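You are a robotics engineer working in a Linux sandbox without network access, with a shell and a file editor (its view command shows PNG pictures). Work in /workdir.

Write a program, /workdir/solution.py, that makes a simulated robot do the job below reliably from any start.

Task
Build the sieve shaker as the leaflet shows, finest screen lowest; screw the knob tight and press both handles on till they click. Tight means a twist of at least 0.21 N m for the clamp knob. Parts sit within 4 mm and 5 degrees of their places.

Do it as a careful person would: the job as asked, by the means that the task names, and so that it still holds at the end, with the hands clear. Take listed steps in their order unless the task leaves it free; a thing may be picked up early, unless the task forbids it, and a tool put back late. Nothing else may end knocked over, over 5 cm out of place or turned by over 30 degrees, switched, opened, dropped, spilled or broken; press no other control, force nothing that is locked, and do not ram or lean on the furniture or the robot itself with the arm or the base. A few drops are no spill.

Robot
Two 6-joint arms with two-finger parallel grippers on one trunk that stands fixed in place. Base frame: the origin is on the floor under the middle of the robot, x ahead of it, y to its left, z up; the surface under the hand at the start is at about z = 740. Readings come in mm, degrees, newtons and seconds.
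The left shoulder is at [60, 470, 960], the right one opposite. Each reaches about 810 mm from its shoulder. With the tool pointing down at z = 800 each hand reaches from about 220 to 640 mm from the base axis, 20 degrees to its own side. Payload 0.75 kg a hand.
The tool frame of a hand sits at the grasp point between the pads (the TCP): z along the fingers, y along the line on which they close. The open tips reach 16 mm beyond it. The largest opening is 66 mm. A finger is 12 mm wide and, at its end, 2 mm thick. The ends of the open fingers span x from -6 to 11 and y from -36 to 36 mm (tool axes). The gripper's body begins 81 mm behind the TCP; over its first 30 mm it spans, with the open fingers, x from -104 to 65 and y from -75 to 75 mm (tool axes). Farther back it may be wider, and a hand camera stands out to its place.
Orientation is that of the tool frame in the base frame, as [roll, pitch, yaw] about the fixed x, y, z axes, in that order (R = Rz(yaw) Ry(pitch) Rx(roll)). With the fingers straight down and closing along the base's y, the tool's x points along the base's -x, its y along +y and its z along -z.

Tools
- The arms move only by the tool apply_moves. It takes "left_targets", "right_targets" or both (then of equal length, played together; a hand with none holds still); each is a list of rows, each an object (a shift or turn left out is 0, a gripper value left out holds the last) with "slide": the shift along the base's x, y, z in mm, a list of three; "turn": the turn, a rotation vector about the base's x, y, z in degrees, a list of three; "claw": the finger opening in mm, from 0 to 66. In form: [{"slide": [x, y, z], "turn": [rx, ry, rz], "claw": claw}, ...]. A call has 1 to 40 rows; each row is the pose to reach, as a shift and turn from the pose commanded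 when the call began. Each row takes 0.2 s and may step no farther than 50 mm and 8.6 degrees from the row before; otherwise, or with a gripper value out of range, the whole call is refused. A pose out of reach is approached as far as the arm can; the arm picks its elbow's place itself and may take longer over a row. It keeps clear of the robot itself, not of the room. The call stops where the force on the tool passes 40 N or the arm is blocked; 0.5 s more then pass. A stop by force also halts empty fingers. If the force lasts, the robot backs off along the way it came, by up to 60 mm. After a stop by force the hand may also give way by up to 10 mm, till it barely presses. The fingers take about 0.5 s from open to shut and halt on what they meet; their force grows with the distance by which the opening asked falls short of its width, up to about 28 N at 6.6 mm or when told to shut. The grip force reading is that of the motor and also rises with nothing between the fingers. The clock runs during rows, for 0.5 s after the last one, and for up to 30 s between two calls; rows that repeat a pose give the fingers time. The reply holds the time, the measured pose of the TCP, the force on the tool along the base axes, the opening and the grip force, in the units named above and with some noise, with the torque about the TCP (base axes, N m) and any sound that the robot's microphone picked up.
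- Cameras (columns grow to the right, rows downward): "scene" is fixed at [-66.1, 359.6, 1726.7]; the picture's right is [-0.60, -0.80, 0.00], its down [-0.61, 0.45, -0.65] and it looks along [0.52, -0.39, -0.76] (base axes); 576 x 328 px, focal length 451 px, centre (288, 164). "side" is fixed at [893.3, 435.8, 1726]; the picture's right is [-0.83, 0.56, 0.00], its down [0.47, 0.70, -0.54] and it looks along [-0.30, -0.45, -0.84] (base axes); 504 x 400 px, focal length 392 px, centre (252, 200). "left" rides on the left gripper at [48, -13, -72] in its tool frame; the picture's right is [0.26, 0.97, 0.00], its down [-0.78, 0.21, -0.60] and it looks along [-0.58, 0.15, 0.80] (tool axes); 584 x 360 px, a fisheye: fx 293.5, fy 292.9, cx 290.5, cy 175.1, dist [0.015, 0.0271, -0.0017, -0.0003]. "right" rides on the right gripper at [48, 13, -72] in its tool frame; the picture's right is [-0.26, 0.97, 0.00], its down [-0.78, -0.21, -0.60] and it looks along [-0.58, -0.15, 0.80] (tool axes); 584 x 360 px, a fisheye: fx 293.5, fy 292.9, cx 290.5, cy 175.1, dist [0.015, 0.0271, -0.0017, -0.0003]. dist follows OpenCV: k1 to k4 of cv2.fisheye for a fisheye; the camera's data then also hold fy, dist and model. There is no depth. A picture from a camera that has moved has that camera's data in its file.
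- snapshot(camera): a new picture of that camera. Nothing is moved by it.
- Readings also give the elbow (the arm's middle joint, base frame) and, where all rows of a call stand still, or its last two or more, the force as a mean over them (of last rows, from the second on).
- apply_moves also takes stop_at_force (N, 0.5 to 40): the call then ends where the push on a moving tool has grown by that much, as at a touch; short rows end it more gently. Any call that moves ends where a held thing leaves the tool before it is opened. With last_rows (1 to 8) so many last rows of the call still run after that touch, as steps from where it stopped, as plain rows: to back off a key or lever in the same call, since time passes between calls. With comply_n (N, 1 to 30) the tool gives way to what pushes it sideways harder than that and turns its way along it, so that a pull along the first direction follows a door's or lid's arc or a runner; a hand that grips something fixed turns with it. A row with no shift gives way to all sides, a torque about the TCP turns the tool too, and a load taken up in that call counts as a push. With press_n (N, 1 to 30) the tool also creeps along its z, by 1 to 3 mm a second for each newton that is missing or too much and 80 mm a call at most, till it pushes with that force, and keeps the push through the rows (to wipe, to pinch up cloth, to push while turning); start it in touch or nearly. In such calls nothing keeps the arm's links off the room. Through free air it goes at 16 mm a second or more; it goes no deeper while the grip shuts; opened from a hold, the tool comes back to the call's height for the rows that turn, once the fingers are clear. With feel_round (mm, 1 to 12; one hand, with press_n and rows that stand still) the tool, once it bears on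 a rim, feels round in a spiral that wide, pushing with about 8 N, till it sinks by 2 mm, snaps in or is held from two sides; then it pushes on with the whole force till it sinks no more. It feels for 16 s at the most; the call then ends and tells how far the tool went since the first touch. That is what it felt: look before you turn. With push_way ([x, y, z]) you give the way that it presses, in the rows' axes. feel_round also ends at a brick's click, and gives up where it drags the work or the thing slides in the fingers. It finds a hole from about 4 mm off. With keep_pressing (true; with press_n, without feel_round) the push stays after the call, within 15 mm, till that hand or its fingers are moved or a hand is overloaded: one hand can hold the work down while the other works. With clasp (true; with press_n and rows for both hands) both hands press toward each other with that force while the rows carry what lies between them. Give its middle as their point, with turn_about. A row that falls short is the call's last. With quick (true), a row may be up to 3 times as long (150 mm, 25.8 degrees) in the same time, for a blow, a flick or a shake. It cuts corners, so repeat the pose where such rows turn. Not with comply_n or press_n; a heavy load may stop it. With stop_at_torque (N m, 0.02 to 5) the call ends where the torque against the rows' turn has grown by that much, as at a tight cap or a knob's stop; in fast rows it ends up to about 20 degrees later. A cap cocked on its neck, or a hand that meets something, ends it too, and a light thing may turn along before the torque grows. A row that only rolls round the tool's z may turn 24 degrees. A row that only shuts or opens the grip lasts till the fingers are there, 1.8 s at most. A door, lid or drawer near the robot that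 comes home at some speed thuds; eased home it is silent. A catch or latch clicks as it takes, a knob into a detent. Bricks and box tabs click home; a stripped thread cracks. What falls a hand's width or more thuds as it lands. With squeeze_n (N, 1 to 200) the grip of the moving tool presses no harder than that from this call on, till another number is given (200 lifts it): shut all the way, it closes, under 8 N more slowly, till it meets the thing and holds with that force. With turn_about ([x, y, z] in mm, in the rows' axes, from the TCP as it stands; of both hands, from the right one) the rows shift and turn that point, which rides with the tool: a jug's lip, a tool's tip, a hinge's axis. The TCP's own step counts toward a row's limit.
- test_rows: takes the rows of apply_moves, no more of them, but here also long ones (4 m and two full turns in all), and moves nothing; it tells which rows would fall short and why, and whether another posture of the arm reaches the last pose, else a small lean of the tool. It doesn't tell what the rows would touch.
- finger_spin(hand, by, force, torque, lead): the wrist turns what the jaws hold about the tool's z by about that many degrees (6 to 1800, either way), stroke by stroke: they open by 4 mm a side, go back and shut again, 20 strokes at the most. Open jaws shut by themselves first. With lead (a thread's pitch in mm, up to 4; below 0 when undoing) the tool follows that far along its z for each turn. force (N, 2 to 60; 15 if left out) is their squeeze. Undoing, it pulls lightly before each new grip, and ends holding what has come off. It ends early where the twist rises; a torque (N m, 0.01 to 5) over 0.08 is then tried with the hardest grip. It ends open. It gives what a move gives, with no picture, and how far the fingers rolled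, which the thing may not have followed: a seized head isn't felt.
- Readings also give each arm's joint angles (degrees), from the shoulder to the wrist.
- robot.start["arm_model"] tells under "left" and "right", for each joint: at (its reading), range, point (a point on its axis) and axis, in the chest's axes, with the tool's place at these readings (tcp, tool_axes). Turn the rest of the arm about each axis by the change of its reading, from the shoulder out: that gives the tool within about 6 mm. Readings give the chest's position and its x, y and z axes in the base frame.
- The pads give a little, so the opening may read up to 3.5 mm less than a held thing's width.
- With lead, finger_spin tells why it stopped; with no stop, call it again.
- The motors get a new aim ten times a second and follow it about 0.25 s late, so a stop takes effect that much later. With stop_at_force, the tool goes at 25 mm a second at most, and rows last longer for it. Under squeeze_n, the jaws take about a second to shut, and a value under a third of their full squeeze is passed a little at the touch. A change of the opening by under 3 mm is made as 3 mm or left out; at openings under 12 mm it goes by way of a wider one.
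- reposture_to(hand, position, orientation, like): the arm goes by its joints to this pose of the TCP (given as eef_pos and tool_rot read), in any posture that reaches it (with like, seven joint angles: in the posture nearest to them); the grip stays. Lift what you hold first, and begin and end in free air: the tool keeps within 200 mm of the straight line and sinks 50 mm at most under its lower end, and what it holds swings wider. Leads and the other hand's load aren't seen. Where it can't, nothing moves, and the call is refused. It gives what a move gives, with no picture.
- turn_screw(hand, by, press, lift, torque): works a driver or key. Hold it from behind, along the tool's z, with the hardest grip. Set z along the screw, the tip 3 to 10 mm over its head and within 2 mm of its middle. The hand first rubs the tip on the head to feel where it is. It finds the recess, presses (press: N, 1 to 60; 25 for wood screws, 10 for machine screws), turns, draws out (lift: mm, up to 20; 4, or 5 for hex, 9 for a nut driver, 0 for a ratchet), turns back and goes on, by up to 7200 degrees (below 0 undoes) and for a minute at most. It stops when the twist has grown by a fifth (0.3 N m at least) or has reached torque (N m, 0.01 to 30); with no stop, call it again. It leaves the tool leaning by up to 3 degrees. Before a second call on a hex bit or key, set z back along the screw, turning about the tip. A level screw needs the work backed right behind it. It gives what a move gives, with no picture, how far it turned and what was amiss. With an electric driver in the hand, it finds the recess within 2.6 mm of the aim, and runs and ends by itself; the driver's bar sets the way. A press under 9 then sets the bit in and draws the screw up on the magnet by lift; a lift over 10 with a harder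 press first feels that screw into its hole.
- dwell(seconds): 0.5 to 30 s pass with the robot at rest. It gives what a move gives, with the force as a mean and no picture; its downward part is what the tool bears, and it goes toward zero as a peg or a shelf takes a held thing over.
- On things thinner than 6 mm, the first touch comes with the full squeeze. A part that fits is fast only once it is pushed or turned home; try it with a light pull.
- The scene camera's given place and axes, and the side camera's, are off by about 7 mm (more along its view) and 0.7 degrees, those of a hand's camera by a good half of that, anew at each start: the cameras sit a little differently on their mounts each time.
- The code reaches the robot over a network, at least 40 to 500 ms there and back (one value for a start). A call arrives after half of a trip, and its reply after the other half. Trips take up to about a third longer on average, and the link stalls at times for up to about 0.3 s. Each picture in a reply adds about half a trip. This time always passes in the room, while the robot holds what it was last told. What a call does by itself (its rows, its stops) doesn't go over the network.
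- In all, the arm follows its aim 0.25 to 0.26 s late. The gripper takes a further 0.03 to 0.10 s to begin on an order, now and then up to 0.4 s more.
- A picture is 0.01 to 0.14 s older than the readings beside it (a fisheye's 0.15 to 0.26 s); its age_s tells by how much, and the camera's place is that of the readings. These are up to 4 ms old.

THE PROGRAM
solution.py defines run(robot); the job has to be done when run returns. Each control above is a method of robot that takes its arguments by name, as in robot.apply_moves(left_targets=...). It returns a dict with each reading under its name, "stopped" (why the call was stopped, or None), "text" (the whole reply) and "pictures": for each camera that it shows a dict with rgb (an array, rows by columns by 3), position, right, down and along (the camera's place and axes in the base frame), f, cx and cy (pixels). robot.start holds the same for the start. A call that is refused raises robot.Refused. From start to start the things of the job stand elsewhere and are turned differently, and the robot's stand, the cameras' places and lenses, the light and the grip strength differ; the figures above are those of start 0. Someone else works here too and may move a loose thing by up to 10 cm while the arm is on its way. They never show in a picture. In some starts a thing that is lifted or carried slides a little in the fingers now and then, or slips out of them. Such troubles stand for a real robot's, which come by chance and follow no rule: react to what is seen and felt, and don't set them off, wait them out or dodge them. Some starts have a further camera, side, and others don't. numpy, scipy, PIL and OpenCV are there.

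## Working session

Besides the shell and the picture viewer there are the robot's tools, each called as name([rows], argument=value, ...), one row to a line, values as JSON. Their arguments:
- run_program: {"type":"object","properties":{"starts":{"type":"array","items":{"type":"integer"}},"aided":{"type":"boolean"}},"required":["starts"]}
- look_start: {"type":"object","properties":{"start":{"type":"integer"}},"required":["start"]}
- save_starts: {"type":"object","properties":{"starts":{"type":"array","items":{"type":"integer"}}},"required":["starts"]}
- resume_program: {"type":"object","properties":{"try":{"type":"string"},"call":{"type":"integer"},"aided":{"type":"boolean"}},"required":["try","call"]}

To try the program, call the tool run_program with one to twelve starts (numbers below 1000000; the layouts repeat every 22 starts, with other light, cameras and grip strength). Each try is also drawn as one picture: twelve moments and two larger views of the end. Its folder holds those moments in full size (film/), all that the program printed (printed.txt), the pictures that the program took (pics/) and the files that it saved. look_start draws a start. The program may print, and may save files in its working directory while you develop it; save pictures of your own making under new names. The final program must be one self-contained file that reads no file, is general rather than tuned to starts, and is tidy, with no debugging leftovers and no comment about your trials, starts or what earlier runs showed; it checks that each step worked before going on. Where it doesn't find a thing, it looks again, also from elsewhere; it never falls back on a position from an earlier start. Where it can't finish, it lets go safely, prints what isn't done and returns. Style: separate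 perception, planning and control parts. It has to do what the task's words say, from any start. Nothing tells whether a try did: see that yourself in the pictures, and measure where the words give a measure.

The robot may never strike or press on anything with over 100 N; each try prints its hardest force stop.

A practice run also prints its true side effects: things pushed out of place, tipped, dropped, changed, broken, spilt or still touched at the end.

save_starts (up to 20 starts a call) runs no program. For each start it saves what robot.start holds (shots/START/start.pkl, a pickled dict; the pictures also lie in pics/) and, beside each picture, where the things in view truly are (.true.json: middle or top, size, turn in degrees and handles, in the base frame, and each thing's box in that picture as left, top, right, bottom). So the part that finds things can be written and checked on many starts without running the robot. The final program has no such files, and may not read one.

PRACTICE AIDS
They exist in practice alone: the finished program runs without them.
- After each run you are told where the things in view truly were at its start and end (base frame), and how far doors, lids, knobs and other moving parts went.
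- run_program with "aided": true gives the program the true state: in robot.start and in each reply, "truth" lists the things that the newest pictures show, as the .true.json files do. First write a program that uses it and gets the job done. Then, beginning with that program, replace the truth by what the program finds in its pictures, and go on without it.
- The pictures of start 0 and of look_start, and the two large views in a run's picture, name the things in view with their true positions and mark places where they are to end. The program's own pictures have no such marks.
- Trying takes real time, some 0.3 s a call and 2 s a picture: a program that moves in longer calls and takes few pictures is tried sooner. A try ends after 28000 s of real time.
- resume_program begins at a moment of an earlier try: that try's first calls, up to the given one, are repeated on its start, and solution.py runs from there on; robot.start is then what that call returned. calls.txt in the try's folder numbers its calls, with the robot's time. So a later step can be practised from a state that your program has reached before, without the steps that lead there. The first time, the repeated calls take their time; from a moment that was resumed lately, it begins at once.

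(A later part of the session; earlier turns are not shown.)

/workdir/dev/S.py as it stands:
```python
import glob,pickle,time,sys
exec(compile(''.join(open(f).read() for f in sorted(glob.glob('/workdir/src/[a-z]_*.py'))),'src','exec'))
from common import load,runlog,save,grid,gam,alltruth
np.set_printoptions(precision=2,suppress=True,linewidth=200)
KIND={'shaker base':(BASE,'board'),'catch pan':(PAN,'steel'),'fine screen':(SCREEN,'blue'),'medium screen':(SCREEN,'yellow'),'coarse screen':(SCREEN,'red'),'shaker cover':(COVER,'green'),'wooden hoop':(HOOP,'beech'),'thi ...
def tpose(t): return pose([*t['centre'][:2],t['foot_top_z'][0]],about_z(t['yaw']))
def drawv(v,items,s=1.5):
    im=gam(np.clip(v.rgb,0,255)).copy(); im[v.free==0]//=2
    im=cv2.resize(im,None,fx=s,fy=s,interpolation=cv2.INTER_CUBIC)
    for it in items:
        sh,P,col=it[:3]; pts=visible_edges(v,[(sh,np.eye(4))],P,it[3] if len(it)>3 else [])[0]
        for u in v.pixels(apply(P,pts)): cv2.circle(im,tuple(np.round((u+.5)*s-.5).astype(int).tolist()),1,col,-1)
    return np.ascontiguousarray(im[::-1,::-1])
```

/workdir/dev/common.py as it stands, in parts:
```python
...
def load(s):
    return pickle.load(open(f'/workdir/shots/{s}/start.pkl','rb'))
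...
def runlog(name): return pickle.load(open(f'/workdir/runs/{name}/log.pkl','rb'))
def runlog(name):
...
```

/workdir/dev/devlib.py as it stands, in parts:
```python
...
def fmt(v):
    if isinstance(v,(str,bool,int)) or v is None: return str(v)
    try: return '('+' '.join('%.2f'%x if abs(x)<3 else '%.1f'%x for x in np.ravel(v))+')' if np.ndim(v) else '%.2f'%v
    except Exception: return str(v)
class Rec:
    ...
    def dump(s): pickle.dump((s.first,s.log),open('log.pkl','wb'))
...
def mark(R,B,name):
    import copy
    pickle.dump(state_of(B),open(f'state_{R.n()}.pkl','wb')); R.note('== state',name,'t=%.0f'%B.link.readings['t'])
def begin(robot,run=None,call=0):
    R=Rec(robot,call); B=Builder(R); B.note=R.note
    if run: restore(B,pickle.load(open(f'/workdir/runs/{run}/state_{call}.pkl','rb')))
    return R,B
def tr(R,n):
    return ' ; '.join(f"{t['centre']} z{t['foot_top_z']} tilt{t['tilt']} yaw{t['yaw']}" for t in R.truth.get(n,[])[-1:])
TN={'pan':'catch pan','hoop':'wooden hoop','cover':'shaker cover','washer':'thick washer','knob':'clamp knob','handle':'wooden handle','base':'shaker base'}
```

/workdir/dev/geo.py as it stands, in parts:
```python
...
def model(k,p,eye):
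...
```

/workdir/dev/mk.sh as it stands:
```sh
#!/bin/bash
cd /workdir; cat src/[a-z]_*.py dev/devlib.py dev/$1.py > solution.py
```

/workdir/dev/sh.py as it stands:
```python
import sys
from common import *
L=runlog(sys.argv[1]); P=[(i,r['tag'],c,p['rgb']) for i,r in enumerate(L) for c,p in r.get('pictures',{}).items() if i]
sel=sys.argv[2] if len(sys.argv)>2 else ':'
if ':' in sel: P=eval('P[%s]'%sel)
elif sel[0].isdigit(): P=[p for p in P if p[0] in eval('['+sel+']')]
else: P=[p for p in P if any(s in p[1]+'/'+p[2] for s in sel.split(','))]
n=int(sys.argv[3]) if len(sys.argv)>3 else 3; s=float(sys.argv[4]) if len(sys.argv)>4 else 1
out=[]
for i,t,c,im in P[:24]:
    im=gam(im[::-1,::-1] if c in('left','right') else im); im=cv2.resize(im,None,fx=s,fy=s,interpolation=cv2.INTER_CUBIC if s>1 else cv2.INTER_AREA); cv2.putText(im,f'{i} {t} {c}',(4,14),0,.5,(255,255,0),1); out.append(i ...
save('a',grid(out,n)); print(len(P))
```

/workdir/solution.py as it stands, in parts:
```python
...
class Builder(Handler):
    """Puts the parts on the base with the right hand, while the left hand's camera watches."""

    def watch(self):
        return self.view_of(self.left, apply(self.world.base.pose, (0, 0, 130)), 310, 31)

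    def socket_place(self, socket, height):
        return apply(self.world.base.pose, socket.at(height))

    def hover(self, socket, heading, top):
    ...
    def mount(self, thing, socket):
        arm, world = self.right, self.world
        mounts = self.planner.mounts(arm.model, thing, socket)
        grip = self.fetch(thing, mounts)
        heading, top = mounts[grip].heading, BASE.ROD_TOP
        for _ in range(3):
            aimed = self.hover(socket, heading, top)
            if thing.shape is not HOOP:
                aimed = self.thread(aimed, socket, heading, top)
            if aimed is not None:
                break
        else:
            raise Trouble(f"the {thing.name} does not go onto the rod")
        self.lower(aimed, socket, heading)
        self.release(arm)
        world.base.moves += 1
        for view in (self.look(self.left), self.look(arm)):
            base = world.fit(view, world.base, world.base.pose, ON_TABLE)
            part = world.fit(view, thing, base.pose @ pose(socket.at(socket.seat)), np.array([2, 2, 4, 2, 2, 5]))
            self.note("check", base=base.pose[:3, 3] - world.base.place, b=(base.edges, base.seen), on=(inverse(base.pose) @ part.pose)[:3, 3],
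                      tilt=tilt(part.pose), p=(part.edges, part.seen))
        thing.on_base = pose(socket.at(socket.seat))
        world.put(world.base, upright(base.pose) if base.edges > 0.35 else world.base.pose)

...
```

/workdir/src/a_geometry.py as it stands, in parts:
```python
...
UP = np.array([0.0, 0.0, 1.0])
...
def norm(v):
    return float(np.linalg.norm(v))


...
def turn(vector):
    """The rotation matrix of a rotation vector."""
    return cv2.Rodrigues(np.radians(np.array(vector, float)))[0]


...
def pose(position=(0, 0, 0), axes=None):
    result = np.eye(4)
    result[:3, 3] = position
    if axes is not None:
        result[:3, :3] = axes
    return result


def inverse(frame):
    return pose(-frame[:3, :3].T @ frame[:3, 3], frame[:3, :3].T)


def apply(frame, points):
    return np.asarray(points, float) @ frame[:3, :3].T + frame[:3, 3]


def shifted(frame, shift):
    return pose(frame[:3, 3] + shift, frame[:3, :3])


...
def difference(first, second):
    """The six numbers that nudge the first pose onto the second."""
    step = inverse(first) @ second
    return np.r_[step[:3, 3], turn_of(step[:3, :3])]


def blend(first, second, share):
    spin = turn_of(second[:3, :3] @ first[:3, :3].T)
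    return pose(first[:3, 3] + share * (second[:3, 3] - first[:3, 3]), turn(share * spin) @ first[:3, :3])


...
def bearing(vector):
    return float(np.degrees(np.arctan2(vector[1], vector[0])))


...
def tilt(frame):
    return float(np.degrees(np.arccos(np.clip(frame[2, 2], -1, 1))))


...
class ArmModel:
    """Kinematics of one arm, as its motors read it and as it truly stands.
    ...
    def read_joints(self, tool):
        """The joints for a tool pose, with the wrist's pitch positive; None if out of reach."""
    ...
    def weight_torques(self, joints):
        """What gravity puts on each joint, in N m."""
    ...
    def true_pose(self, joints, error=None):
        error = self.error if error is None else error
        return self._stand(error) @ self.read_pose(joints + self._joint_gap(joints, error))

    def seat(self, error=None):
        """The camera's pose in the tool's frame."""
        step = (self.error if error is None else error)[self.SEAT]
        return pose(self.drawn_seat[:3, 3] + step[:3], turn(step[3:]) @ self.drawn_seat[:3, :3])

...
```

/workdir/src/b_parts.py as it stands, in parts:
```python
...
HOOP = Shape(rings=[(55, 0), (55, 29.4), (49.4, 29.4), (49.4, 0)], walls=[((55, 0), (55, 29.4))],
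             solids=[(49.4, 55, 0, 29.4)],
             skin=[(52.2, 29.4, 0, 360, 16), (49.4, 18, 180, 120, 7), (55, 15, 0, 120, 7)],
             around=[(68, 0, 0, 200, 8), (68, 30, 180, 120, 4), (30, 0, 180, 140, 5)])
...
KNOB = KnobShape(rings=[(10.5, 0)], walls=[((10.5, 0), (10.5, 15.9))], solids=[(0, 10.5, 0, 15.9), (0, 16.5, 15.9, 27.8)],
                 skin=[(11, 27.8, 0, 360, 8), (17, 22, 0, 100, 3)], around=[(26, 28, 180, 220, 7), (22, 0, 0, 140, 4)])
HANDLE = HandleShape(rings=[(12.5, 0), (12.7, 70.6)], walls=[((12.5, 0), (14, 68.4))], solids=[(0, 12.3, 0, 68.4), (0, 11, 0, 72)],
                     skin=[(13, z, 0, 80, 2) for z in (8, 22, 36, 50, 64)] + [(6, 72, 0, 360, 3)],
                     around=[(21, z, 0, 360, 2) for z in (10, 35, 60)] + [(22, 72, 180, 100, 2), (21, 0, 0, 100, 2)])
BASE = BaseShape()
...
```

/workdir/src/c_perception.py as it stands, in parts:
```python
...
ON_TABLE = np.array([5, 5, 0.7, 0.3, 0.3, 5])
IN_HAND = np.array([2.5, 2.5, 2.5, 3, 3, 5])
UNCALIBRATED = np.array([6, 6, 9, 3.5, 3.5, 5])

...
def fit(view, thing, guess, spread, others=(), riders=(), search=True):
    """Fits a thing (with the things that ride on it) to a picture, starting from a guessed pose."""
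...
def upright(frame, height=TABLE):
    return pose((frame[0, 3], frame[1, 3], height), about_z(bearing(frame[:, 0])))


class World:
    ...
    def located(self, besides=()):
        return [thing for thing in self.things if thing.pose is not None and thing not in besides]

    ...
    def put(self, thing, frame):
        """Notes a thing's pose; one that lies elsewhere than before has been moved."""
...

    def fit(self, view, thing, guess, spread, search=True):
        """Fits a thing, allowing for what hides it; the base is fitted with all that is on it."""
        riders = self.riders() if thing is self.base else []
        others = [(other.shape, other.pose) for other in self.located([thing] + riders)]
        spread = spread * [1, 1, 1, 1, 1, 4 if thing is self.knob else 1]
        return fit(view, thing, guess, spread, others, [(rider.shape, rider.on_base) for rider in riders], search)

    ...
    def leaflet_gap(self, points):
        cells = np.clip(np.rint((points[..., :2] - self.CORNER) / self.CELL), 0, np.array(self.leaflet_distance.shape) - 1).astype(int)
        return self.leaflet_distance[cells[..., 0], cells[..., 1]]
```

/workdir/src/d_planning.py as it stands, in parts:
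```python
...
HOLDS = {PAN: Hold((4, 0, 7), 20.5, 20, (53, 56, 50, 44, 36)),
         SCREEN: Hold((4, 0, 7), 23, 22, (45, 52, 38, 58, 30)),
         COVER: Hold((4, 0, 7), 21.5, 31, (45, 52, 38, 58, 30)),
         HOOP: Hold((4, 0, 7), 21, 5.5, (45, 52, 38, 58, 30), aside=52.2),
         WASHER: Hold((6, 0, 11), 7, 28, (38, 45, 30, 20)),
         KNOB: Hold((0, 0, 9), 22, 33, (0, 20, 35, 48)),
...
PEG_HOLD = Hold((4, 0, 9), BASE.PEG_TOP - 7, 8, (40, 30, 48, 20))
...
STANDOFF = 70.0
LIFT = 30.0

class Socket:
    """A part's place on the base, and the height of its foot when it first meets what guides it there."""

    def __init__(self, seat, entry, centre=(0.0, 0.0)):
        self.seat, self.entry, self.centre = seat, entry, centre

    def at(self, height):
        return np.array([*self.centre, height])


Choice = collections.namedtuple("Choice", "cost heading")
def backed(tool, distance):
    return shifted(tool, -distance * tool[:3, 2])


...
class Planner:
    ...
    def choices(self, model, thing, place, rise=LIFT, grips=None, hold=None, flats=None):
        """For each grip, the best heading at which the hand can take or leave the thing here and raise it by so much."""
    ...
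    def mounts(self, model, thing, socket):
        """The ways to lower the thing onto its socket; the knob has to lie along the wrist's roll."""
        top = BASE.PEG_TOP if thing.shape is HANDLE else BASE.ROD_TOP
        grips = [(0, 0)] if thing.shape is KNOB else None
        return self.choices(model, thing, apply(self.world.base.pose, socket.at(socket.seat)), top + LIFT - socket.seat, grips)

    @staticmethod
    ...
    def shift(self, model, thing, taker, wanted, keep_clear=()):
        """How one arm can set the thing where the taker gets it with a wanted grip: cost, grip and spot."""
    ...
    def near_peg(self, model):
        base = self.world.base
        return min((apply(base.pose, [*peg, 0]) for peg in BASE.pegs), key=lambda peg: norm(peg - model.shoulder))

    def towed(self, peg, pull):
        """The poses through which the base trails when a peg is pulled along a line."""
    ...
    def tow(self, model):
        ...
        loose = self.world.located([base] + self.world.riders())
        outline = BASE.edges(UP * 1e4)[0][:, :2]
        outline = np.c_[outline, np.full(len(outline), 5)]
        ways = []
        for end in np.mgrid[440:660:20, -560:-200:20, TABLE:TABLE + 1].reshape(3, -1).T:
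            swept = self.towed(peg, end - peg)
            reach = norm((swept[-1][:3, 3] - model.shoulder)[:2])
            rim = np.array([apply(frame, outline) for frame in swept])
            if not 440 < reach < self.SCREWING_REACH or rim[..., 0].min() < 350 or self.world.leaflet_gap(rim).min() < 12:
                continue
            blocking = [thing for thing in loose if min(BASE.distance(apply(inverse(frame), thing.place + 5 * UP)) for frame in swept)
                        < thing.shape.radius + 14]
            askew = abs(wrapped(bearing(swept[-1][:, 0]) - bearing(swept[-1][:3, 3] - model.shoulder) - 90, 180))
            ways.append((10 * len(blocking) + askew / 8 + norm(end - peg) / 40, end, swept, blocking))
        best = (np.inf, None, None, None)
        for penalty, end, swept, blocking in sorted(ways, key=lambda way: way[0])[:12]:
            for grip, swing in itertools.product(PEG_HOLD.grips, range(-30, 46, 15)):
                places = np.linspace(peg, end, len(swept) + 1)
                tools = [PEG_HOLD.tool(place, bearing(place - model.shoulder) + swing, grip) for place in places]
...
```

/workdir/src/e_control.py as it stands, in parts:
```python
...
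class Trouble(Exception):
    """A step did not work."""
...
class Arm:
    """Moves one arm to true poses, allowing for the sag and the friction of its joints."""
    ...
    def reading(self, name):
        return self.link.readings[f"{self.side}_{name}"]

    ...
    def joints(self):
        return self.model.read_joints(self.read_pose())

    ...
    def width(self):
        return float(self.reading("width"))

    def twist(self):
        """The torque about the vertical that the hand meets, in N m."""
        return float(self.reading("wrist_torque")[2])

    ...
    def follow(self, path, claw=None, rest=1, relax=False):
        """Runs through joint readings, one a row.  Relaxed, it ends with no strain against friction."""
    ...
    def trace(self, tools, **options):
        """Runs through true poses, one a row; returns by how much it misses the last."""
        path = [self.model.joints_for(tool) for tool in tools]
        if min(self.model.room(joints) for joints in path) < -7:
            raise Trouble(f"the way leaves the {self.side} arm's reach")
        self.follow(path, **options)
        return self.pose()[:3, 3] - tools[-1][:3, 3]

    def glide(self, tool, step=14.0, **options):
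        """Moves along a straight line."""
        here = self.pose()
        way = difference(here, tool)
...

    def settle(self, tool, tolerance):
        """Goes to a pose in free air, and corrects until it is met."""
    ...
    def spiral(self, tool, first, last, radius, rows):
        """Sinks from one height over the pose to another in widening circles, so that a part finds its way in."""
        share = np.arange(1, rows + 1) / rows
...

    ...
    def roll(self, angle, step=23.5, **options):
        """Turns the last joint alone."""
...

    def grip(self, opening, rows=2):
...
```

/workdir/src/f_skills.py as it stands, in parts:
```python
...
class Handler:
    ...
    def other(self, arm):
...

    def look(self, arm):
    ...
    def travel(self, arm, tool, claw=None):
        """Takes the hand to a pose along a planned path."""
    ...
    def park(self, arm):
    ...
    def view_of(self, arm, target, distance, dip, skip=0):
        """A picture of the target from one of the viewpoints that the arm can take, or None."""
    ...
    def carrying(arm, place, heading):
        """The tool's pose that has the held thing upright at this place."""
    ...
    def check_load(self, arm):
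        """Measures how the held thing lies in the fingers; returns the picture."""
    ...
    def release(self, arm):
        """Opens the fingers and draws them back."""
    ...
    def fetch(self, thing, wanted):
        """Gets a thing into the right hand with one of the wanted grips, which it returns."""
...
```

View /workdir/v/a.png

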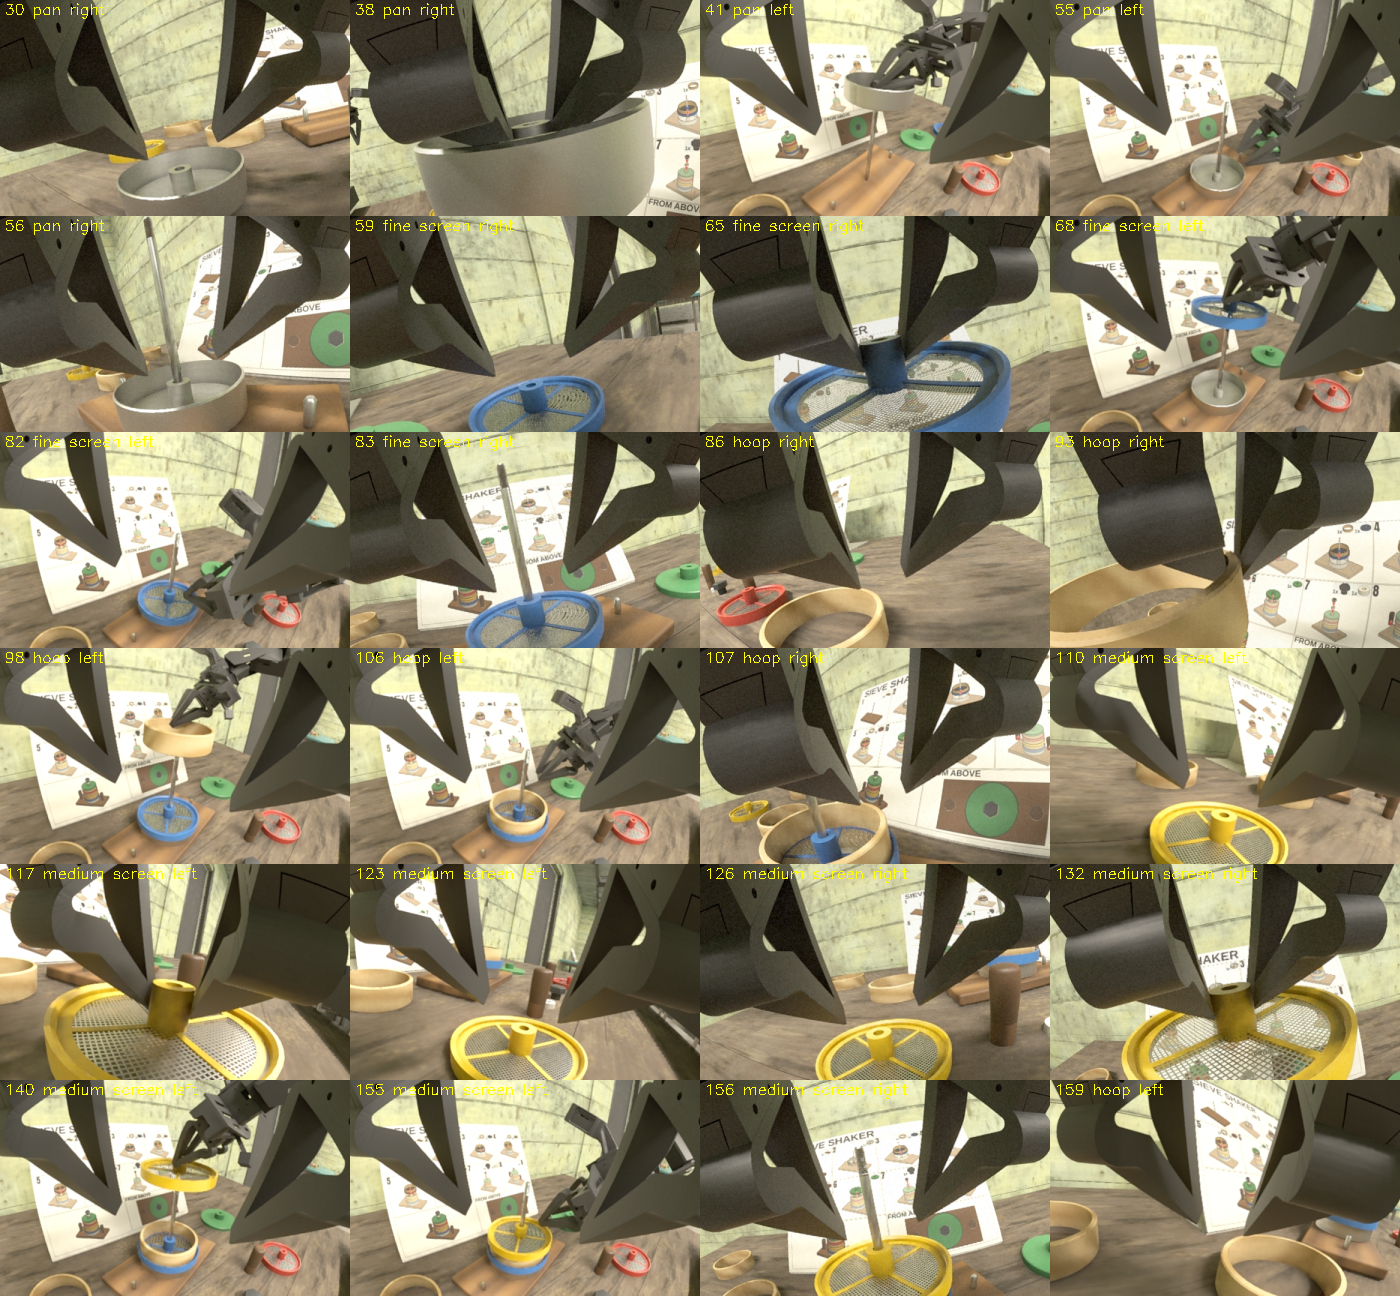

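```bash
cd /workdir; python - <<'EOF'
p='src/c_perception.py'; s=open(p).read()
s=s.replace('''    def fit(self, view, thing, guess, spread, search=True):
        """Fits a thing, allowing for what hides it; the base is fitted with all that is on it."""
        riders = self.riders() if thing is self.base else []
        others = [(other.shape, other.pose) for other in self.located([thing] + riders)]
''','''    def fit(self, view, thing, guess, spread, search=True, held=()):
        """Fits a thing, allowing for what hides it; the base is fitted with all that is on it."""
        riders = self.riders() if thing is self.base else []
        others = [(other.shape, other.pose) for other in self.located([thing] + riders)] + list(held)
''')
s=s.replace('''UNCALIBRATED =''','''KNOWN = np.array([1.5, 1.5, 0.7, 0.3, 0.3, 0.7])
ON_STACK = np.array([2.5, 2.5, 3, 2, 2, 5])
UNCALIBRATED =''')
open(p,'w').write(s)
p='src/d_planning.py'; s=open(p).read()
s=s.replace('''            if not 440 < reach < self.SCREWING_REACH or rim[..., 0].min() < 350 or self.world.leaflet_gap(rim).min() < 12:
                continue
''','''            if not 440 < reach < self.SCREWING_REACH or rim[..., 0].min() < 350:
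                continue
            if self.world.leaflet_gap(rim).min() < 12 or self.world.leaflet_gap(swept[-1][:3, 3]) < 150:
                continue
''')
s=s.replace('''class Socket:
    """A part's place on the base, and the height of its foot when it first meets what guides it there."""

    def __init__(self, seat, entry, centre=(0.0, 0.0)):
        self.seat, self.entry, self.centre = seat, entry, centre
''','''class Socket:
    """A part's place on the rod or on a peg: the height of its foot there, and how deep its bore lies over its foot."""

    def __init__(self, seat, recess=0.0, centre=(0.0, 0.0), top=BASE.ROD_TOP):
        self.seat, self.entry, self.centre, self.top = seat, top - recess, centre, top
''')
s=s.replace('''        top = BASE.PEG_TOP if thing.shape is HANDLE else BASE.ROD_TOP
        grips = [(0, 0)] if thing.shape is KNOB else None
        return self.choices(model, thing, apply(self.world.base.pose, socket.at(socket.seat)), top + LIFT - socket.seat, grips)
''','''        seat = apply(self.world.base.pose, socket.at(socket.seat))
        return self.choices(model, thing, seat, socket.top + LIFT - socket.seat, [(0, 0)] if thing.shape is KNOB else None)
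''')
open(p,'w').write(s)
EOF
cat > src/g_task.py <<'EOF'
# ======================================================================================
# Control: building the shaker
# ======================================================================================

class Builder(Handler):
    """Puts the parts on the base with the right hand, while the left hand's camera watches."""

    def __init__(self, robot):
        super().__init__(robot)
        self.mismatches = []

    def socket_place(self, socket, height):
        return apply(self.world.base.pose, socket.at(height))

    def watch_base(self):
        """Measures the base, and the held part over it, with the left camera."""
        arm, world = self.right, self.world
        held = arm.pose() @ arm.load_pose
        view = self.view_of(self.left, apply(world.base.pose, (0, 0, 130)), 310, 31)
        base = world.fit(view, world.base, world.base.pose, ON_TABLE, held=[(arm.load.shape, held)])
        part = fit(view, arm.load, held, IN_HAND, [(BASE, base.pose)])
        self.note("watch", shift=base.pose[:3, 3] - world.base.place, base=(base.edges, base.seen, base.colour), part=(part.edges, part.seen),
                  mis=held[:3, 3] - part.pose[:3, 3])
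        if part.edges > 0.5 and part.seen > 0.4:
            self.mismatches.append((held - part.pose)[:3, 3] * (1, 1, 0))
        if base.edges > 0.45 and base.seen > 0.5:
            world.put(world.base, upright(shifted(base.pose, 0.7 * np.median(self.mismatches or [np.zeros(3)], 0))))

    def hover(self, socket, heading, watched):
        """Carries the held part over its socket, and measures both."""
        arm, world = self.right, self.world
        self.travel(arm, self.carrying(arm, self.socket_place(socket, socket.top + 18), heading))
        view = self.check_load(arm)
        if watched:
            self.watch_base()
        else:
            base = world.fit(view, world.base, world.base.pose, KNOWN, held=[(arm.load.shape, arm.pose() @ arm.load_pose)])
            self.note("own", shift=difference(world.base.pose, base.pose), base=(base.edges, base.seen))
            if base.edges > 0.45:
                world.put(world.base, upright(base.pose))

    def thread(self, socket, heading, depth=15):
        """Feels the held part onto the rod or peg; returns the tool's pose at the entry, or None."""
        arm = self.right
        entry = self.carrying(arm, self.socket_place(socket, socket.entry), heading)
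        arm.settle(shifted(entry, 4 * UP), 0.6)
        for radius in (1.8, 3.2):
            miss = arm.spiral(entry, 2, -7, radius, 24)
            miss2 = arm.glide(shifted(entry, -depth * UP), step=4)
            self.note("thread", miss=miss, miss2=miss2)
            if miss2[2] < depth - 7:
                return shifted(entry, 0.7 * miss2 * (1, 1, 0))
            arm.glide(shifted(entry, 5 * UP), step=5)
        return None

    def lower(self, seat):
        arm = self.right
        while (height := arm.pose()[2, 3] - seat[2, 3]) > 14:
            miss = arm.glide(shifted(seat, max(height - 60, 9) * UP), step=10)
            if miss[2] > 8:
                raise Trouble(f"the {arm.load.name} sticks on its way down")
        miss = arm.spiral(seat, 7, -4, 2.0, 14)
        self.note("seat", miss=miss, tilt=tilt(arm.pose() @ arm.load_pose))

    def is_seated(self, view, thing, socket):
        world = self.world
        found = world.fit(view, thing, world.base.pose @ pose(socket.at(socket.seat)), ON_STACK)
        off = apply(inverse(world.base.pose), found.pose[:3, 3]) - socket.at(socket.seat)
        self.note("check", off=off, tilt=tilt(found.pose), p=(found.edges, found.seen, found.colour))
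        return found.edges > 0.4 and norm(off[:2]) < 4.5 and abs(off[2]) < 2.2 and tilt(found.pose) < 2.5

    def mount(self, thing, socket):
        arm, world = self.right, self.world
        mounts = self.planner.mounts(arm.model, thing, socket)
        heading = mounts[self.fetch(thing, mounts)].heading
        for _ in range(3):
            self.hover(socket, heading, thing.shape is not HANDLE)
            if thing.shape is HOOP:
                entry = self.carrying(arm, self.socket_place(socket, socket.entry), heading)
                arm.glide(entry)
            else:
                entry = self.thread(socket, heading)
            if entry is not None:
                break
        else:
            raise Trouble(f"the {thing.name} does not go on")
        self.lower(shifted(entry, (socket.seat - socket.entry) * UP))
        self.release(arm)
        world.base.moves += 1
        self.is_seated(self.look(arm), thing, socket)
        thing.on_base = pose(socket.at(socket.seat))
        world.put(world.base, world.base.pose)

    def sight_base(self):
        """Measures the base anew with the right camera."""
        world = self.world
        view = self.view_of(self.right, apply(world.base.pose, (0, 0, 60)), 300, 42)
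        found = world.fit(view, world.base, world.base.pose, ON_TABLE * (2, 2, 1, 1, 1, 1.3))
        self.note("sight", shift=difference(world.base.pose, found.pose), base=(found.edges, found.seen, found.colour))
        if found.edges > 0.45:
            world.put(world.base, upright(found.pose))

    def tow(self):
        """Pulls the base by a peg to where the upright hand reaches the top of the rod."""
        arm, world, planner = self.right, self.world, self.planner
        self.park(self.left)
        for _ in range(8):
            if norm((world.base.place - arm.model.shoulder)[:2]) < planner.SCREWING_REACH + 12:
                return
            tools, swept, blocking = planner.tow(arm.model)
            if tools is None:
                break
            if blocking:
                self.shift(blocking[0], {grip: Choice(0, 0) for grip in HOLDS[blocking[0].shape].grips[:1]}, [(BASE, frame) for frame in swept])
                continue
            peg = planner.near_peg(arm.model)
            self.travel(arm, backed(tools[0], STANDOFF), PEG_HOLD.opening)
            arm.glide(backed(tools[0], 25))
            arm.settle(tools[0], 1.0)
            self.note("peg", w=arm.grip(0))
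            miss = arm.trace([blend(one, other, share) for one, other in zip(tools, tools[1:]) for share in (0.5, 1)])
            self.note("towed", miss=miss, f=arm.reading("force"))
            tool = arm.pose()
            arm.follow([arm.joints()])
            arm.grip(PEG_HOLD.opening)
            arm.glide(backed(tool, STANDOFF))
            world.put(world.base, planner.towed(peg, (apply(tool, PEG_HOLD.pad) - peg) * (1, 1, 0))[-1])
            self.sight_base()
        raise Trouble("the base cannot be brought within reach")

    def note(self, *a, **k):
        pass

    def stack(self):
        world = self.world
        hoops = sorted(world.hoops, key=lambda hoop: norm(hoop.place - self.right.model.shoulder))
        steps = [(world.pan, Socket(20))]
        for level, (screen, hoop) in enumerate(zip(world.screens, hoops)):
            steps += [(screen, Socket(45.2 + 33.8 * level, 4.5)), (hoop, Socket(54 + 33.8 * level))]
        return steps + [(world.cover, Socket(146, 6)), (world.washer, Socket(175))]


EOF
cat > dev/y2.py <<'EOF'
def run(robot):
    R,B=begin(robot,'015_start1',300); W=B.world; arm=B.right
    try:
        Z={20:20,44:45.2,52:54,76:79,84:87.8,108:112.8,116:121.6,139:146}
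        for t in W.riders(): t.on_base[2,3]=Z[round(t.on_base[2,3])]
        W.put(W.base,shifted(W.base.pose,(-2,-5,0))); B.mismatches=[np.array([-1.5,0,0])]
        R.tag='washer'; B.mount(W.washer,Socket(175)); R.note('truth',tr(R,'thick washer'),'|',tr(R,'shaker base')); mark(R,B,'washer')
        R.tag='tow'; B.tow(); R.note('truth',fmt(W.base.place),fmt(bearing(W.base.pose[:,0])),tr(R,'shaker base')); mark(R,B,'tow')
        R.tag='knob'; so=Socket(185); m=B.planner.mounts(arm.model,W.knob,so); B.fetch(W.knob,m)
        hd=bearing(W.base.place-arm.model.shoulder)+148
        B.hover(so,hd,False); mark(R,B,'knobhover')
        entry=B.carrying(arm,B.socket_place(so,so.entry),hd); arm.settle(shifted(entry,4*UP),0.6); B.look(arm)
        R.note('spiral',m=arm.spiral(entry,2,-7,1.8,24),q=arm.joints()); B.look(arm); R.note(tr(R,'clamp knob')); mark(R,B,'knobon')
        for k in range(2):
            arm.roll(148); R.note('rolled',m=arm.pose()[:3,3]-entry[:3,3],tw=arm.twist(),q=arm.joints())
        B.look(arm); R.note(tr(R,'clamp knob'))
    except Exception: R.note(traceback.format_exc()[-900:])
    finally: R.dump()
EOF
dev/mk.sh y2; sed -n '299,302p' runs/015_start1/calls.txt | cut -c1-100
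```

```text
299 682.0 s snapshot
300 682.5 s snapshot
301 687.4 s apply_moves
302 692.2 s apply_moves
```

resume_program(try="015_start1", call=300, aided=true)

```text
start 1: the program ran to its end; ended at 804 s after 53 calls; force stops 0; side effects: sv knob is still touched; picture: runs/016_start1/film.png
truly, at the start (base frame, mm): shaker base middle [594.0, -84.0, 837.0], turned -76.0 degrees; catch pan middle [408.0, 140.0, 755.0], turned -107.0 degrees; fine screen middle [600.0, -494.0, 755.0], turned -83.0 degrees; wooden hoop middle [727.0, 319.0, 755.0], turned -99.0 degrees; medium screen middle [539.0, 329.0, 755.0], turned -92.0 degrees; wooden hoop middle [400.0, -503.0, 755.0], turned -108.0 degrees; coarse screen middle [414.0, -326.0, 755.0], turned -86.0 degrees; wooden hoop middle [602.0, 137.0, 755.0], turned -105.0 degrees; shaker cover middle [643.0, -345.0, 754.0], turned -91.0 degrees; thick washer middle [415.0, -71.0, 745.0], turned -119.0 degrees; clamp knob middle [415.0, -138.0, 754.0], turned -91.0 degrees; wooden handle middle [418.0, -11.0, 776.0], turned -126.0 degrees; wooden handle middle [460.0, -222.0, 776.0], turned -99.0 degrees
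truly, at the end (base frame, mm): shaker base middle [566.0, -320.0, 837.0], turned -94.0 degrees; catch pan middle [566.0, -320.0, 775.0], turned -106.0 degrees; fine screen middle [567.0, -320.0, 800.0], turned -64.0 degrees; wooden hoop middle [566.0, -321.0, 877.0], turned 177.0 degrees; medium screen middle [567.0, -321.0, 834.0], turned -158.0 degrees; wooden hoop middle [566.0, -320.0, 809.0], turned -102.0 degrees; coarse screen middle [566.0, -320.0, 868.0], turned -152.0 degrees; wooden hoop middle [566.0, -320.0, 843.0], turned -111.0 degrees; shaker cover middle [567.0, -320.0, 900.0], turned -62.0 degrees; thick washer middle [567.0, -320.0, 920.0], turned -180.0 degrees; clamp knob middle [566.0, -320.0, 946.0], turned 79.0 degrees; wooden handle middle [418.0, -11.0, 776.0], turned -126.0 degrees; wooden handle middle [460.0, -222.0, 776.0], turned -99.0 degrees; shaker leaflet middle [821.0, -77.0, 873.0], turned -88.0 degrees
```

```bash
cd /workdir; cat runs/016_*/notes.txt; cd dev; python sh.py $(basename ../runs/016_*) : 4 0.6
```

```text
311 watch shift=(-0.66 0.71 0.35) base=(0.75 0.96 0.25) part=(0.00 0.00) mis=(0.00 0.00 0.00)
317 thread miss=(-0.12 -0.86 -0.69) miss2=(0.22 -0.50 1.30)
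318 seat miss=(0.58 -0.36 3.5) tilt=0.36
322 check off=(0.96 -0.36 0.52) tilt=0.26 p=(0.78 0.74 0.50)
322 truth [596.0, -82.0, 920.0] z[915.0, 925.0] tilt0 yaw-161.0 | [596.0, -83.0, 837.0] z[740.0, 935.0] tilt0 yaw-76.0
322 == state washer t=733
327 peg w=7.60
328 towed miss=(-2.07 21.5 0.09) f=(8.0 5.5 -7.9)
333 sight shift=(0.82 -1.82 -0.27 0.14 0.20 1.17) base=(0.74 0.98 0.16)
333 truth (564.9 -319.3 740.0) -93.97 [566.0, -320.0, 837.0] z[740.0, 935.0] tilt0 yaw-94.0
333 == state tow t=764
341 own shift=(-1.04 -0.03 -0.25 0.02 0.25 -0.04) base=(0.72 0.55)
341 == state knobhover t=784
349 spiral m=(-0.34 -0.37 3.9) q=(16.9 35.8 55.2 -1.00 87.8 -148.6)
350 [566.0, -320.0, 947.0] z[932.0, 961.0] tilt0 yaw15.0
350 == state knobon t=798
351 rolled m=(-0.67 -0.26 -3.4) tw=0.01 q=(17.1 35.8 55.2 -1.28 87.9 -0.99)
352 rolled m=(-0.44 -0.20 -3.8) tw=0.00 q=(17.1 36.1 54.7 -1.34 88.3 146.8)
353 [566.0, -320.0, 946.0] z[931.0, 960.0] tilt0 yaw79.0
11
```

View /workdir/v/a.png

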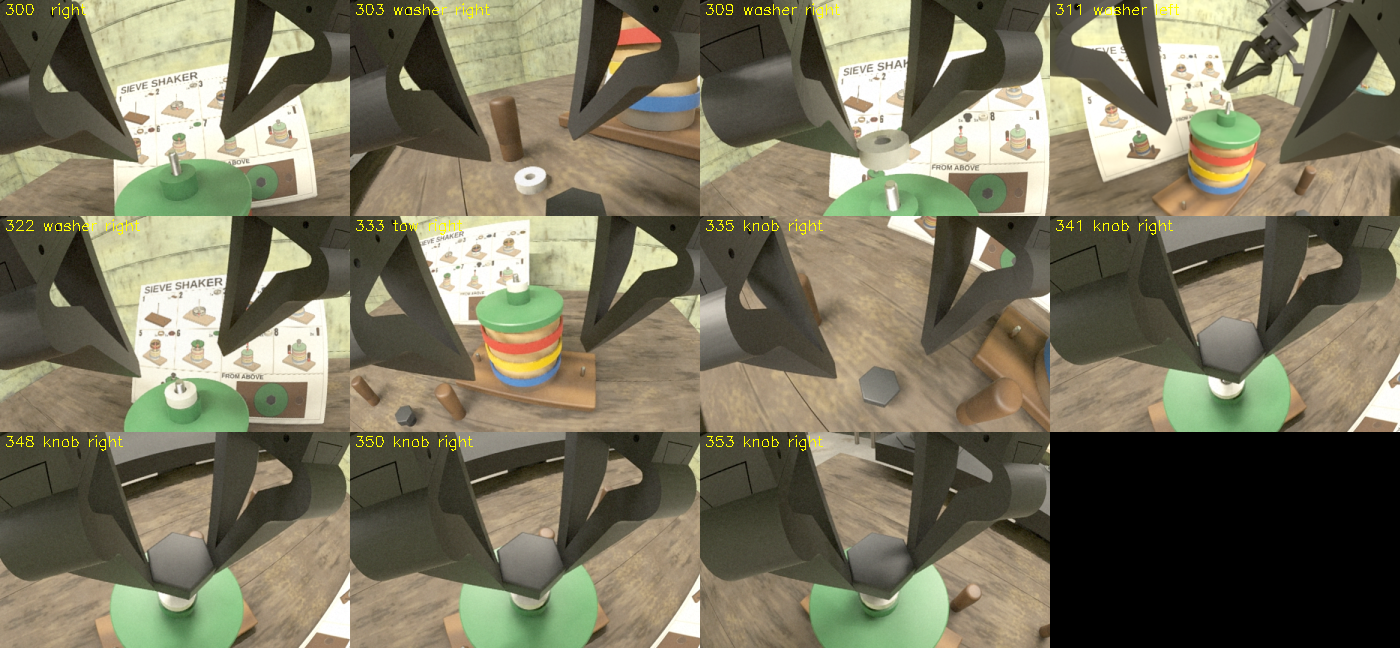

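```bash
cd /workdir; cat > dev/y3.py <<'EOF'
def run(robot):
    R,B=begin(robot,'016_start1',350); W=B.world; arm=B.right
    def st(t): R.note(t,p=arm.pose()[:3,3],tw=arm.twist(),q6=arm.joints()[5],aim6=arm.model.read_joints(arm.aim)[5],w=arm.width(),f=arm.reading('force'))
    try:
        R.tag='screw'; st('start'); arm.roll(298); st('first'); here=arm.pose()
        R.note('pull',m=arm.glide(shifted(here,7*UP),step=4)); st('pulled'); arm.glide(here); st('back')
        tight=False
        for k in range(8):
            arm.grip(52); arm.roll(-300); st('wound'); arm.grip(0); st('shut')
            if k<4: arm.roll(300); st('stroke'); continue
            for j in range(20):
                arm.roll(15); st('inc')
                if abs(arm.twist())>0.1: tight=True; break
            if tight: break
            B.look(arm); R.note(tr(R,'clamp knob'))
        mark(R,B,'snug')
        for j in range(25):
            arm.roll(4); st('inc')
            if abs(arm.twist())>0.75 or arm.joints()[5]>160: break
        B.look(arm); R.note(tr(R,'clamp knob'),tr(R,'shaker base'))
    except Exception: R.note(traceback.format_exc()[-900:])
    finally: R.dump()
EOF
dev/mk.sh y3
```

```text
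(no output)
```

resume_program(try="016_start1", call=350, aided=true)

```text
start 1: the program ran to its end; ended at 870 s after 40 calls; force stops 0; side effects: none; picture: runs/017_start1/film.png
truly, at the start (base frame, mm): shaker base middle [594.0, -84.0, 837.0], turned -76.0 degrees; catch pan middle [408.0, 140.0, 755.0], turned -107.0 degrees; fine screen middle [600.0, -494.0, 755.0], turned -83.0 degrees; wooden hoop middle [727.0, 319.0, 755.0], turned -99.0 degrees; medium screen middle [539.0, 329.0, 755.0], turned -92.0 degrees; wooden hoop middle [400.0, -503.0, 755.0], turned -108.0 degrees; coarse screen middle [414.0, -326.0, 755.0], turned -86.0 degrees; wooden hoop middle [602.0, 137.0, 755.0], turned -105.0 degrees; shaker cover middle [643.0, -345.0, 754.0], turned -91.0 degrees; thick washer middle [415.0, -71.0, 745.0], turned -119.0 degrees; clamp knob middle [415.0, -138.0, 754.0], turned -91.0 degrees; wooden handle middle [418.0, -11.0, 776.0], turned -126.0 degrees; wooden handle middle [460.0, -222.0, 776.0], turned -99.0 degrees
truly, at the end (base frame, mm): shaker base middle [564.0, -317.0, 837.0], turned -94.0 degrees; catch pan middle [564.0, -318.0, 775.0], turned -106.0 degrees; fine screen middle [565.0, -317.0, 800.0], turned -64.0 degrees; wooden hoop middle [564.0, -317.0, 877.0], turned 175.0 degrees; medium screen middle [565.0, -317.0, 834.0], turned -158.0 degrees; wooden hoop middle [565.0, -317.0, 809.0], turned -102.0 degrees; coarse screen middle [565.0, -317.0, 868.0], turned -152.0 degrees; wooden hoop middle [564.0, -317.0, 843.0], turned -112.0 degrees; shaker cover middle [565.0, -317.0, 900.0], turned -63.0 degrees; thick washer middle [565.0, -317.0, 920.0], turned 177.0 degrees; clamp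 knob middle [564.0, -317.0, 941.0], turned 51.0 degrees; wooden handle middle [418.0, -11.0, 776.0], turned -126.0 degrees; wooden handle middle [460.0, -222.0, 776.0], turned -99.0 degrees; shaker leaflet middle [821.0, -77.0, 873.0], turned -88.0 degrees
```

```bash
cd /workdir; cat runs/017_*/notes.txt | awk '!/ inc /{print; next} {split($0,a,"tw="); split(a[2],b," "); if (b[1]+0>0.03 || b[1]+0<-0.03 || NR%8==0) print}' | cut -c1-150
```

```text
350 start p=(564.9 -318.9 962.9) tw=0.02 q6=-148.64 aim6=-148.44 w=31.50 f=(0.60 -0.40 7.8)
351 first p=(564.5 -318.5 962.1) tw=0.02 q6=148.92 aim6=149.56 w=31.40 f=(-2.00 0.00 5.2)
352 pull m=(-2.00 -0.69 -3.3)
352 pulled p=(562.5 -319.2 965.8) tw=-0.02 q6=148.86 aim6=148.81 w=31.40 f=(-10.6 -3.2 -11.7)
353 back p=(562.6 -319.2 962.3) tw=-0.03 q6=148.78 aim6=149.01 w=31.40 f=(12.7 4.1 3.9)
355 wound p=(565.1 -319.7 965.7) tw=0.00 q6=-150.70 aim6=-150.99 w=52.40 f=(3.6 1.30 0.30)
356 shut p=(565.3 -320.3 965.8) tw=0.01 q6=-151.00 aim6=-150.99 w=31.00 f=(4.0 0.60 0.10)
357 stroke p=(563.4 -315.4 966.7) tw=0.03 q6=148.52 aim6=149.01 w=31.00 f=(7.7 3.3 -1.00)
359 wound p=(563.7 -319.7 967.1) tw=-0.01 q6=-150.62 aim6=-150.99 w=52.00 f=(3.1 0.90 -0.30)
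360 shut p=(563.4 -316.8 967.3) tw=0.00 q6=-150.78 aim6=-150.99 w=30.90 f=(2.10 1.90 1.10)
361 stroke p=(562.9 -316.7 966.9) tw=0.02 q6=148.54 aim6=149.01 w=30.80 f=(-9.9 -2.80 -2.20)
363 wound p=(564.2 -319.0 967.0) tw=-0.03 q6=-150.78 aim6=-150.99 w=51.80 f=(8.5 3.3 1.90)
364 shut p=(564.1 -316.5 967.2) tw=0.05 q6=-151.01 aim6=-150.99 w=30.70 f=(-4.2 -0.80 0.10)
365 stroke p=(562.7 -314.4 967.2) tw=0.04 q6=148.51 aim6=149.01 w=30.70 f=(0.30 1.00 -0.80)
367 wound p=(564.1 -320.2 967.8) tw=0.01 q6=-150.59 aim6=-150.99 w=51.70 f=(-7.5 -2.30 -2.70)
368 shut p=(563.1 -315.4 968.4) tw=0.00 q6=-150.87 aim6=-150.99 w=30.60 f=(-3.6 0.00 -0.20)
369 stroke p=(562.5 -315.3 967.7) tw=-0.01 q6=148.58 aim6=149.01 w=30.50 f=(-2.90 0.60 -0.60)
371 wound p=(565.1 -318.8 969.3) tw=0.02 q6=-150.67 aim6=-150.99 w=52.50 f=(9.9 2.70 2.70)
372 shut p=(564.4 -316.1 968.6) tw=-0.04 q6=-150.80 aim6=-150.99 w=30.40 f=(9.8 4.1 2.50)
375 inc p=(563.8 -318.0 968.6) tw=0.07 q6=-106.59 aim6=-105.99 w=30.40 f=(2.50 1.40 -1.50)
376 inc p=(563.7 -318.4 968.6) tw=0.08 q6=-91.60 aim6=-90.99 w=30.40 f=(0.60 0.80 2.50)
377 inc p=(563.4 -318.8 968.7) tw=0.04 q6=-76.54 aim6=-75.99 w=30.40 f=(0.60 0.80 4.0)
378 inc p=(563.3 -318.8 968.8) tw=0.07 q6=-61.62 aim6=-60.99 w=30.40 f=(0.90 0.90 3.2)
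379 inc p=(563.3 -318.6 968.9) tw=0.05 q6=-46.56 aim6=-45.99 w=30.40 f=(4.7 2.00 5.1)
380 inc p=(563.5 -318.2 969.2) tw=0.04 q6=-31.45 aim6=-30.99 w=30.40 f=(2.40 0.80 4.1)
382 inc p=(563.2 -317.2 969.5) tw=0.04 q6=-1.62 aim6=-0.99 w=30.40 f=(1.00 1.70 1.90)
383 inc p=(562.6 -316.2 969.8) tw=0.08 q6=13.50 aim6=14.01 w=30.40 f=(4.2 2.80 3.3)
384 inc p=(562.5 -315.4 969.4) tw=0.05 q6=28.34 aim6=29.01 w=30.40 f=(-2.60 0.20 -0.10)
385 inc p=(562.3 -314.9 969.5) tw=0.02 q6=43.27 aim6=44.01 w=30.40 f=(1.60 2.30 -0.10)
388 inc p=(562.0 -313.0 969.2) tw=0.05 q6=88.65 aim6=89.01 w=30.40 f=(-3.9 0.40 -0.90)
389 inc p=(562.2 -312.8 969.1) tw=0.04 q6=103.64 aim6=104.01 w=30.20 f=(-0.50 2.90 0.00)
390 # stopped in row 1 (right hand): the held thing left the tool; the commanded pose is now the measured one
390 Traceback (most recent call last):
  File "solution.py", line 1709, in run
    arm.roll(15); st('inc')
    ~~~~~~~~^^^^
  File "solution.py", line 1308, in roll
    self.send([self.aim @ pose(axes=about_z(angle * (k + 1) / rows)) for k in range(rows)], **options)
    ~~~~~~~~~^^^^^^^^^^^^^^^^^^^^^^^^^^^^^^^^^^^^^^^^^^^^^^^^^^^^^^^^^^^^^^^^^^^^^^^^^^^^^^^^^^^^^^^^^
  File "solution.py", line 1251, in send
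    raise Trouble(f"the {self.side} arm was stopped: {reply['stopped']}")
<run_path>.Trouble: the right arm was stopped: stopped in row 1 (right hand): the held thing left the tool; the commanded pose is now the measured one
```

```bash
cd /workdir/dev; cat > t5.py <<'EOF'
from S import *
def trace(run,c0,src,a,b,side='right'):
    L=runlog(run); St=pickle.load(open(f'/workdir/runs/{src}/state_{c0}.pkl','rb'))['arms'][side=='right']; m=ArmModel(side); m.error=St['error']; aim=St['aim']; print('trim',St['trim'])
    for i in range(c0+1,b):
        r=L[i]; rows=r['args'].get(side+'_targets')
        if not rows: continue
        aim=pose(aim[:3,3]+rows[-1]['slide'],turn(rows[-1]['turn'])@aim[:3,:3])
        P=pose(r[side+'_eef_pos'],Rotation.from_euler('xyz',r[side+'_tool_rot'],degrees=True).as_matrix()); q=m.read_joints(P); qa=m.read_joints(aim)
        if i>=a: print(i,len(rows),'aim-q',qa-q,'+sag',(qa-q+Arm.SAG*m.weight_torques(q))[1:5],'z %.1f'%m.true_pose(q)[2,3],'aimz %.1f'%aim[2,3],r[side+'_force'])
trace('016_start1',333,'016_start1',340,353)
trace('017_start1',350,'016_start1',351,366)
EOF
python t5.py
```

```text
trim [0. 0. 0. 0. 0. 0.]
340 37 aim-q [-0.17 -1.62 -0.69 -0.08  0.4   0.14] +sag [-0.44 -0.19 -0.11  0.38] z 978.9 aimz 998.7 [15.7, 5.9, 2.9]
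342 2 aim-q [-0.23 -2.02 -0.33  0.14 -0.06 -0.34] +sag [-0.84  0.16  0.1  -0.08] z 968.0 aimz 989.7 [18.1, 5.5, 2.2]
343 2 aim-q [-0.27 -1.97 -1.02  0.05  0.15 -0.38] +sag [-0.79 -0.53  0.02  0.13] z 969.7 aimz 994.5 [-0.1, -0.7, -5.6]
344 2 aim-q [-0.29 -1.15 -0.69  0.2  -0.17 -0.38] +sag [ 0.03 -0.2   0.17 -0.19] z 972.4 aimz 988.0 [-9.0, -2.8, -4.2]
345 2 aim-q [-0.27 -0.46 -0.69  0.09  0.21 -0.27] +sag [ 0.72 -0.19  0.05  0.19] z 967.1 aimz 976.2 [5.8, 2.6, 2.8]
346 2 aim-q [-0.25 -1.12 -1.06  0.26  0.16  0.1 ] +sag [ 0.06 -0.57  0.23  0.14] z 971.0 aimz 988.2 [-7.1, -3.2, -3.9]
347 2 aim-q [-0.17 -0.56 -0.13 -0.09 -0.2  -0.1 ] +sag [ 0.63  0.36 -0.13 -0.22] z 970.0 aimz 977.1 [-3.9, -0.3, -0.4]
349 25 aim-q [-0.07 -0.   -1.09 -0.02  0.12  0.19] +sag [ 1.17 -0.6  -0.06  0.1 ] z 963.0 aimz 970.0 [0.8, -0.2, 8.1]
351 7 aim-q [-0.2  -0.04 -1.09  0.25  0.01  0.55] +sag [ 1.17 -0.56  0.26  0.04] z 962.8 aimz 970.0 [-7.0, -2.4, 1.2]
352 7 aim-q [-0.22 -0.36 -0.6   0.31 -0.4   0.74] +sag [ 0.82 -0.11  0.36 -0.42] z 962.3 aimz 970.0 [-7.6, -2.9, 1.0]
trim [-0.17  0.01 -0.21  0.09  0.03 -0.11]
351 13 aim-q [-0.21 -0.26 -0.81  0.24 -0.16  0.64] +sag [ 0.92 -0.32  0.29 -0.18] z 962.1 aimz 970.0 [-2.0, 0.0, 5.2]
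352 3 aim-q [-0.14 -1.27 -1.52  0.01  0.05 -0.06] +sag [-0.09 -1.03  0.06  0.03] z 965.8 aimz 986.8 [-10.6, -3.2, -11.7]
353 2 aim-q [-0.13 -1.61 -0.79 -0.2  -0.23  0.24] +sag [-0.44 -0.3  -0.15 -0.25] z 962.3 aimz 982.6 [12.7, 4.1, 3.9]
354 2 aim-q [-0.1  -1.64 -0.67  0.04  0.06  0.25] +sag [-0.47 -0.17  0.09  0.04] z 962.7 aimz 982.6 [11.0, 2.7, 0.6]
355 13 aim-q [-0.13 -1.44 -0.46  0.15  0.08 -0.28] +sag [-0.27  0.03  0.13  0.06] z 965.7 aimz 982.6 [3.6, 1.3, 0.3]
356 2 aim-q [-0.04 -1.52 -0.3   0.1  -0.08  0.01] +sag [-0.35  0.2   0.07 -0.1 ] z 965.8 aimz 982.6 [4.0, 0.6, 0.1]
357 13 aim-q [-0.56 -1.24 -0.61 -0.06  0.14  0.49] +sag [-0.07 -0.11 -0.01  0.12] z 966.7 aimz 982.6 [7.7, 3.3, -1.0]
358 2 aim-q [-0.14 -1.23 -0.62  0.01  0.03  0.11] +sag [-0.06 -0.12  0.06  0.02] z 966.8 aimz 982.6 [10.4, 4.0, 2.3]
359 13 aim-q [-0.12 -1.11 -0.76  0.02  0.01 -0.37] +sag [ 0.06 -0.27 -0.01 -0.01] z 967.1 aimz 982.6 [3.1, 0.9, -0.3]
360 2 aim-q [-0.37 -1.16 -0.63 -0.16  0.04 -0.21] +sag [ 0.01 -0.13 -0.19  0.02] z 967.3 aimz 982.6 [2.1, 1.9, 1.1]
361 13 aim-q [-0.48 -1.17 -0.69  0.05 -0.02  0.47] +sag [-0.   -0.2   0.1  -0.04] z 966.9 aimz 982.6 [-9.9, -2.8, -2.2]
362 2 aim-q [-0.28 -1.15 -0.72  0.14  0.02  0.17] +sag [ 0.02 -0.23  0.19  0.01] z 967.0 aimz 982.6 [-3.9, -0.8, -2.5]
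363 13 aim-q [-0.17 -1.16 -0.69 -0.02  0.13 -0.21] +sag [ 0.01 -0.2  -0.05  0.12] z 967.0 aimz 982.6 [8.5, 3.3, 1.9]
364 2 aim-q [-0.43 -1.12 -0.74 -0.02  0.36  0.02] +sag [ 0.05 -0.24 -0.05  0.35] z 967.2 aimz 982.6 [-4.2, -0.8, 0.1]
365 13 aim-q [-0.66 -1.19 -0.6  -0.14  0.03  0.5 ] +sag [-0.02 -0.11 -0.09  0.01] z 967.2 aimz 982.6 [0.3, 1.0, -0.8]
```

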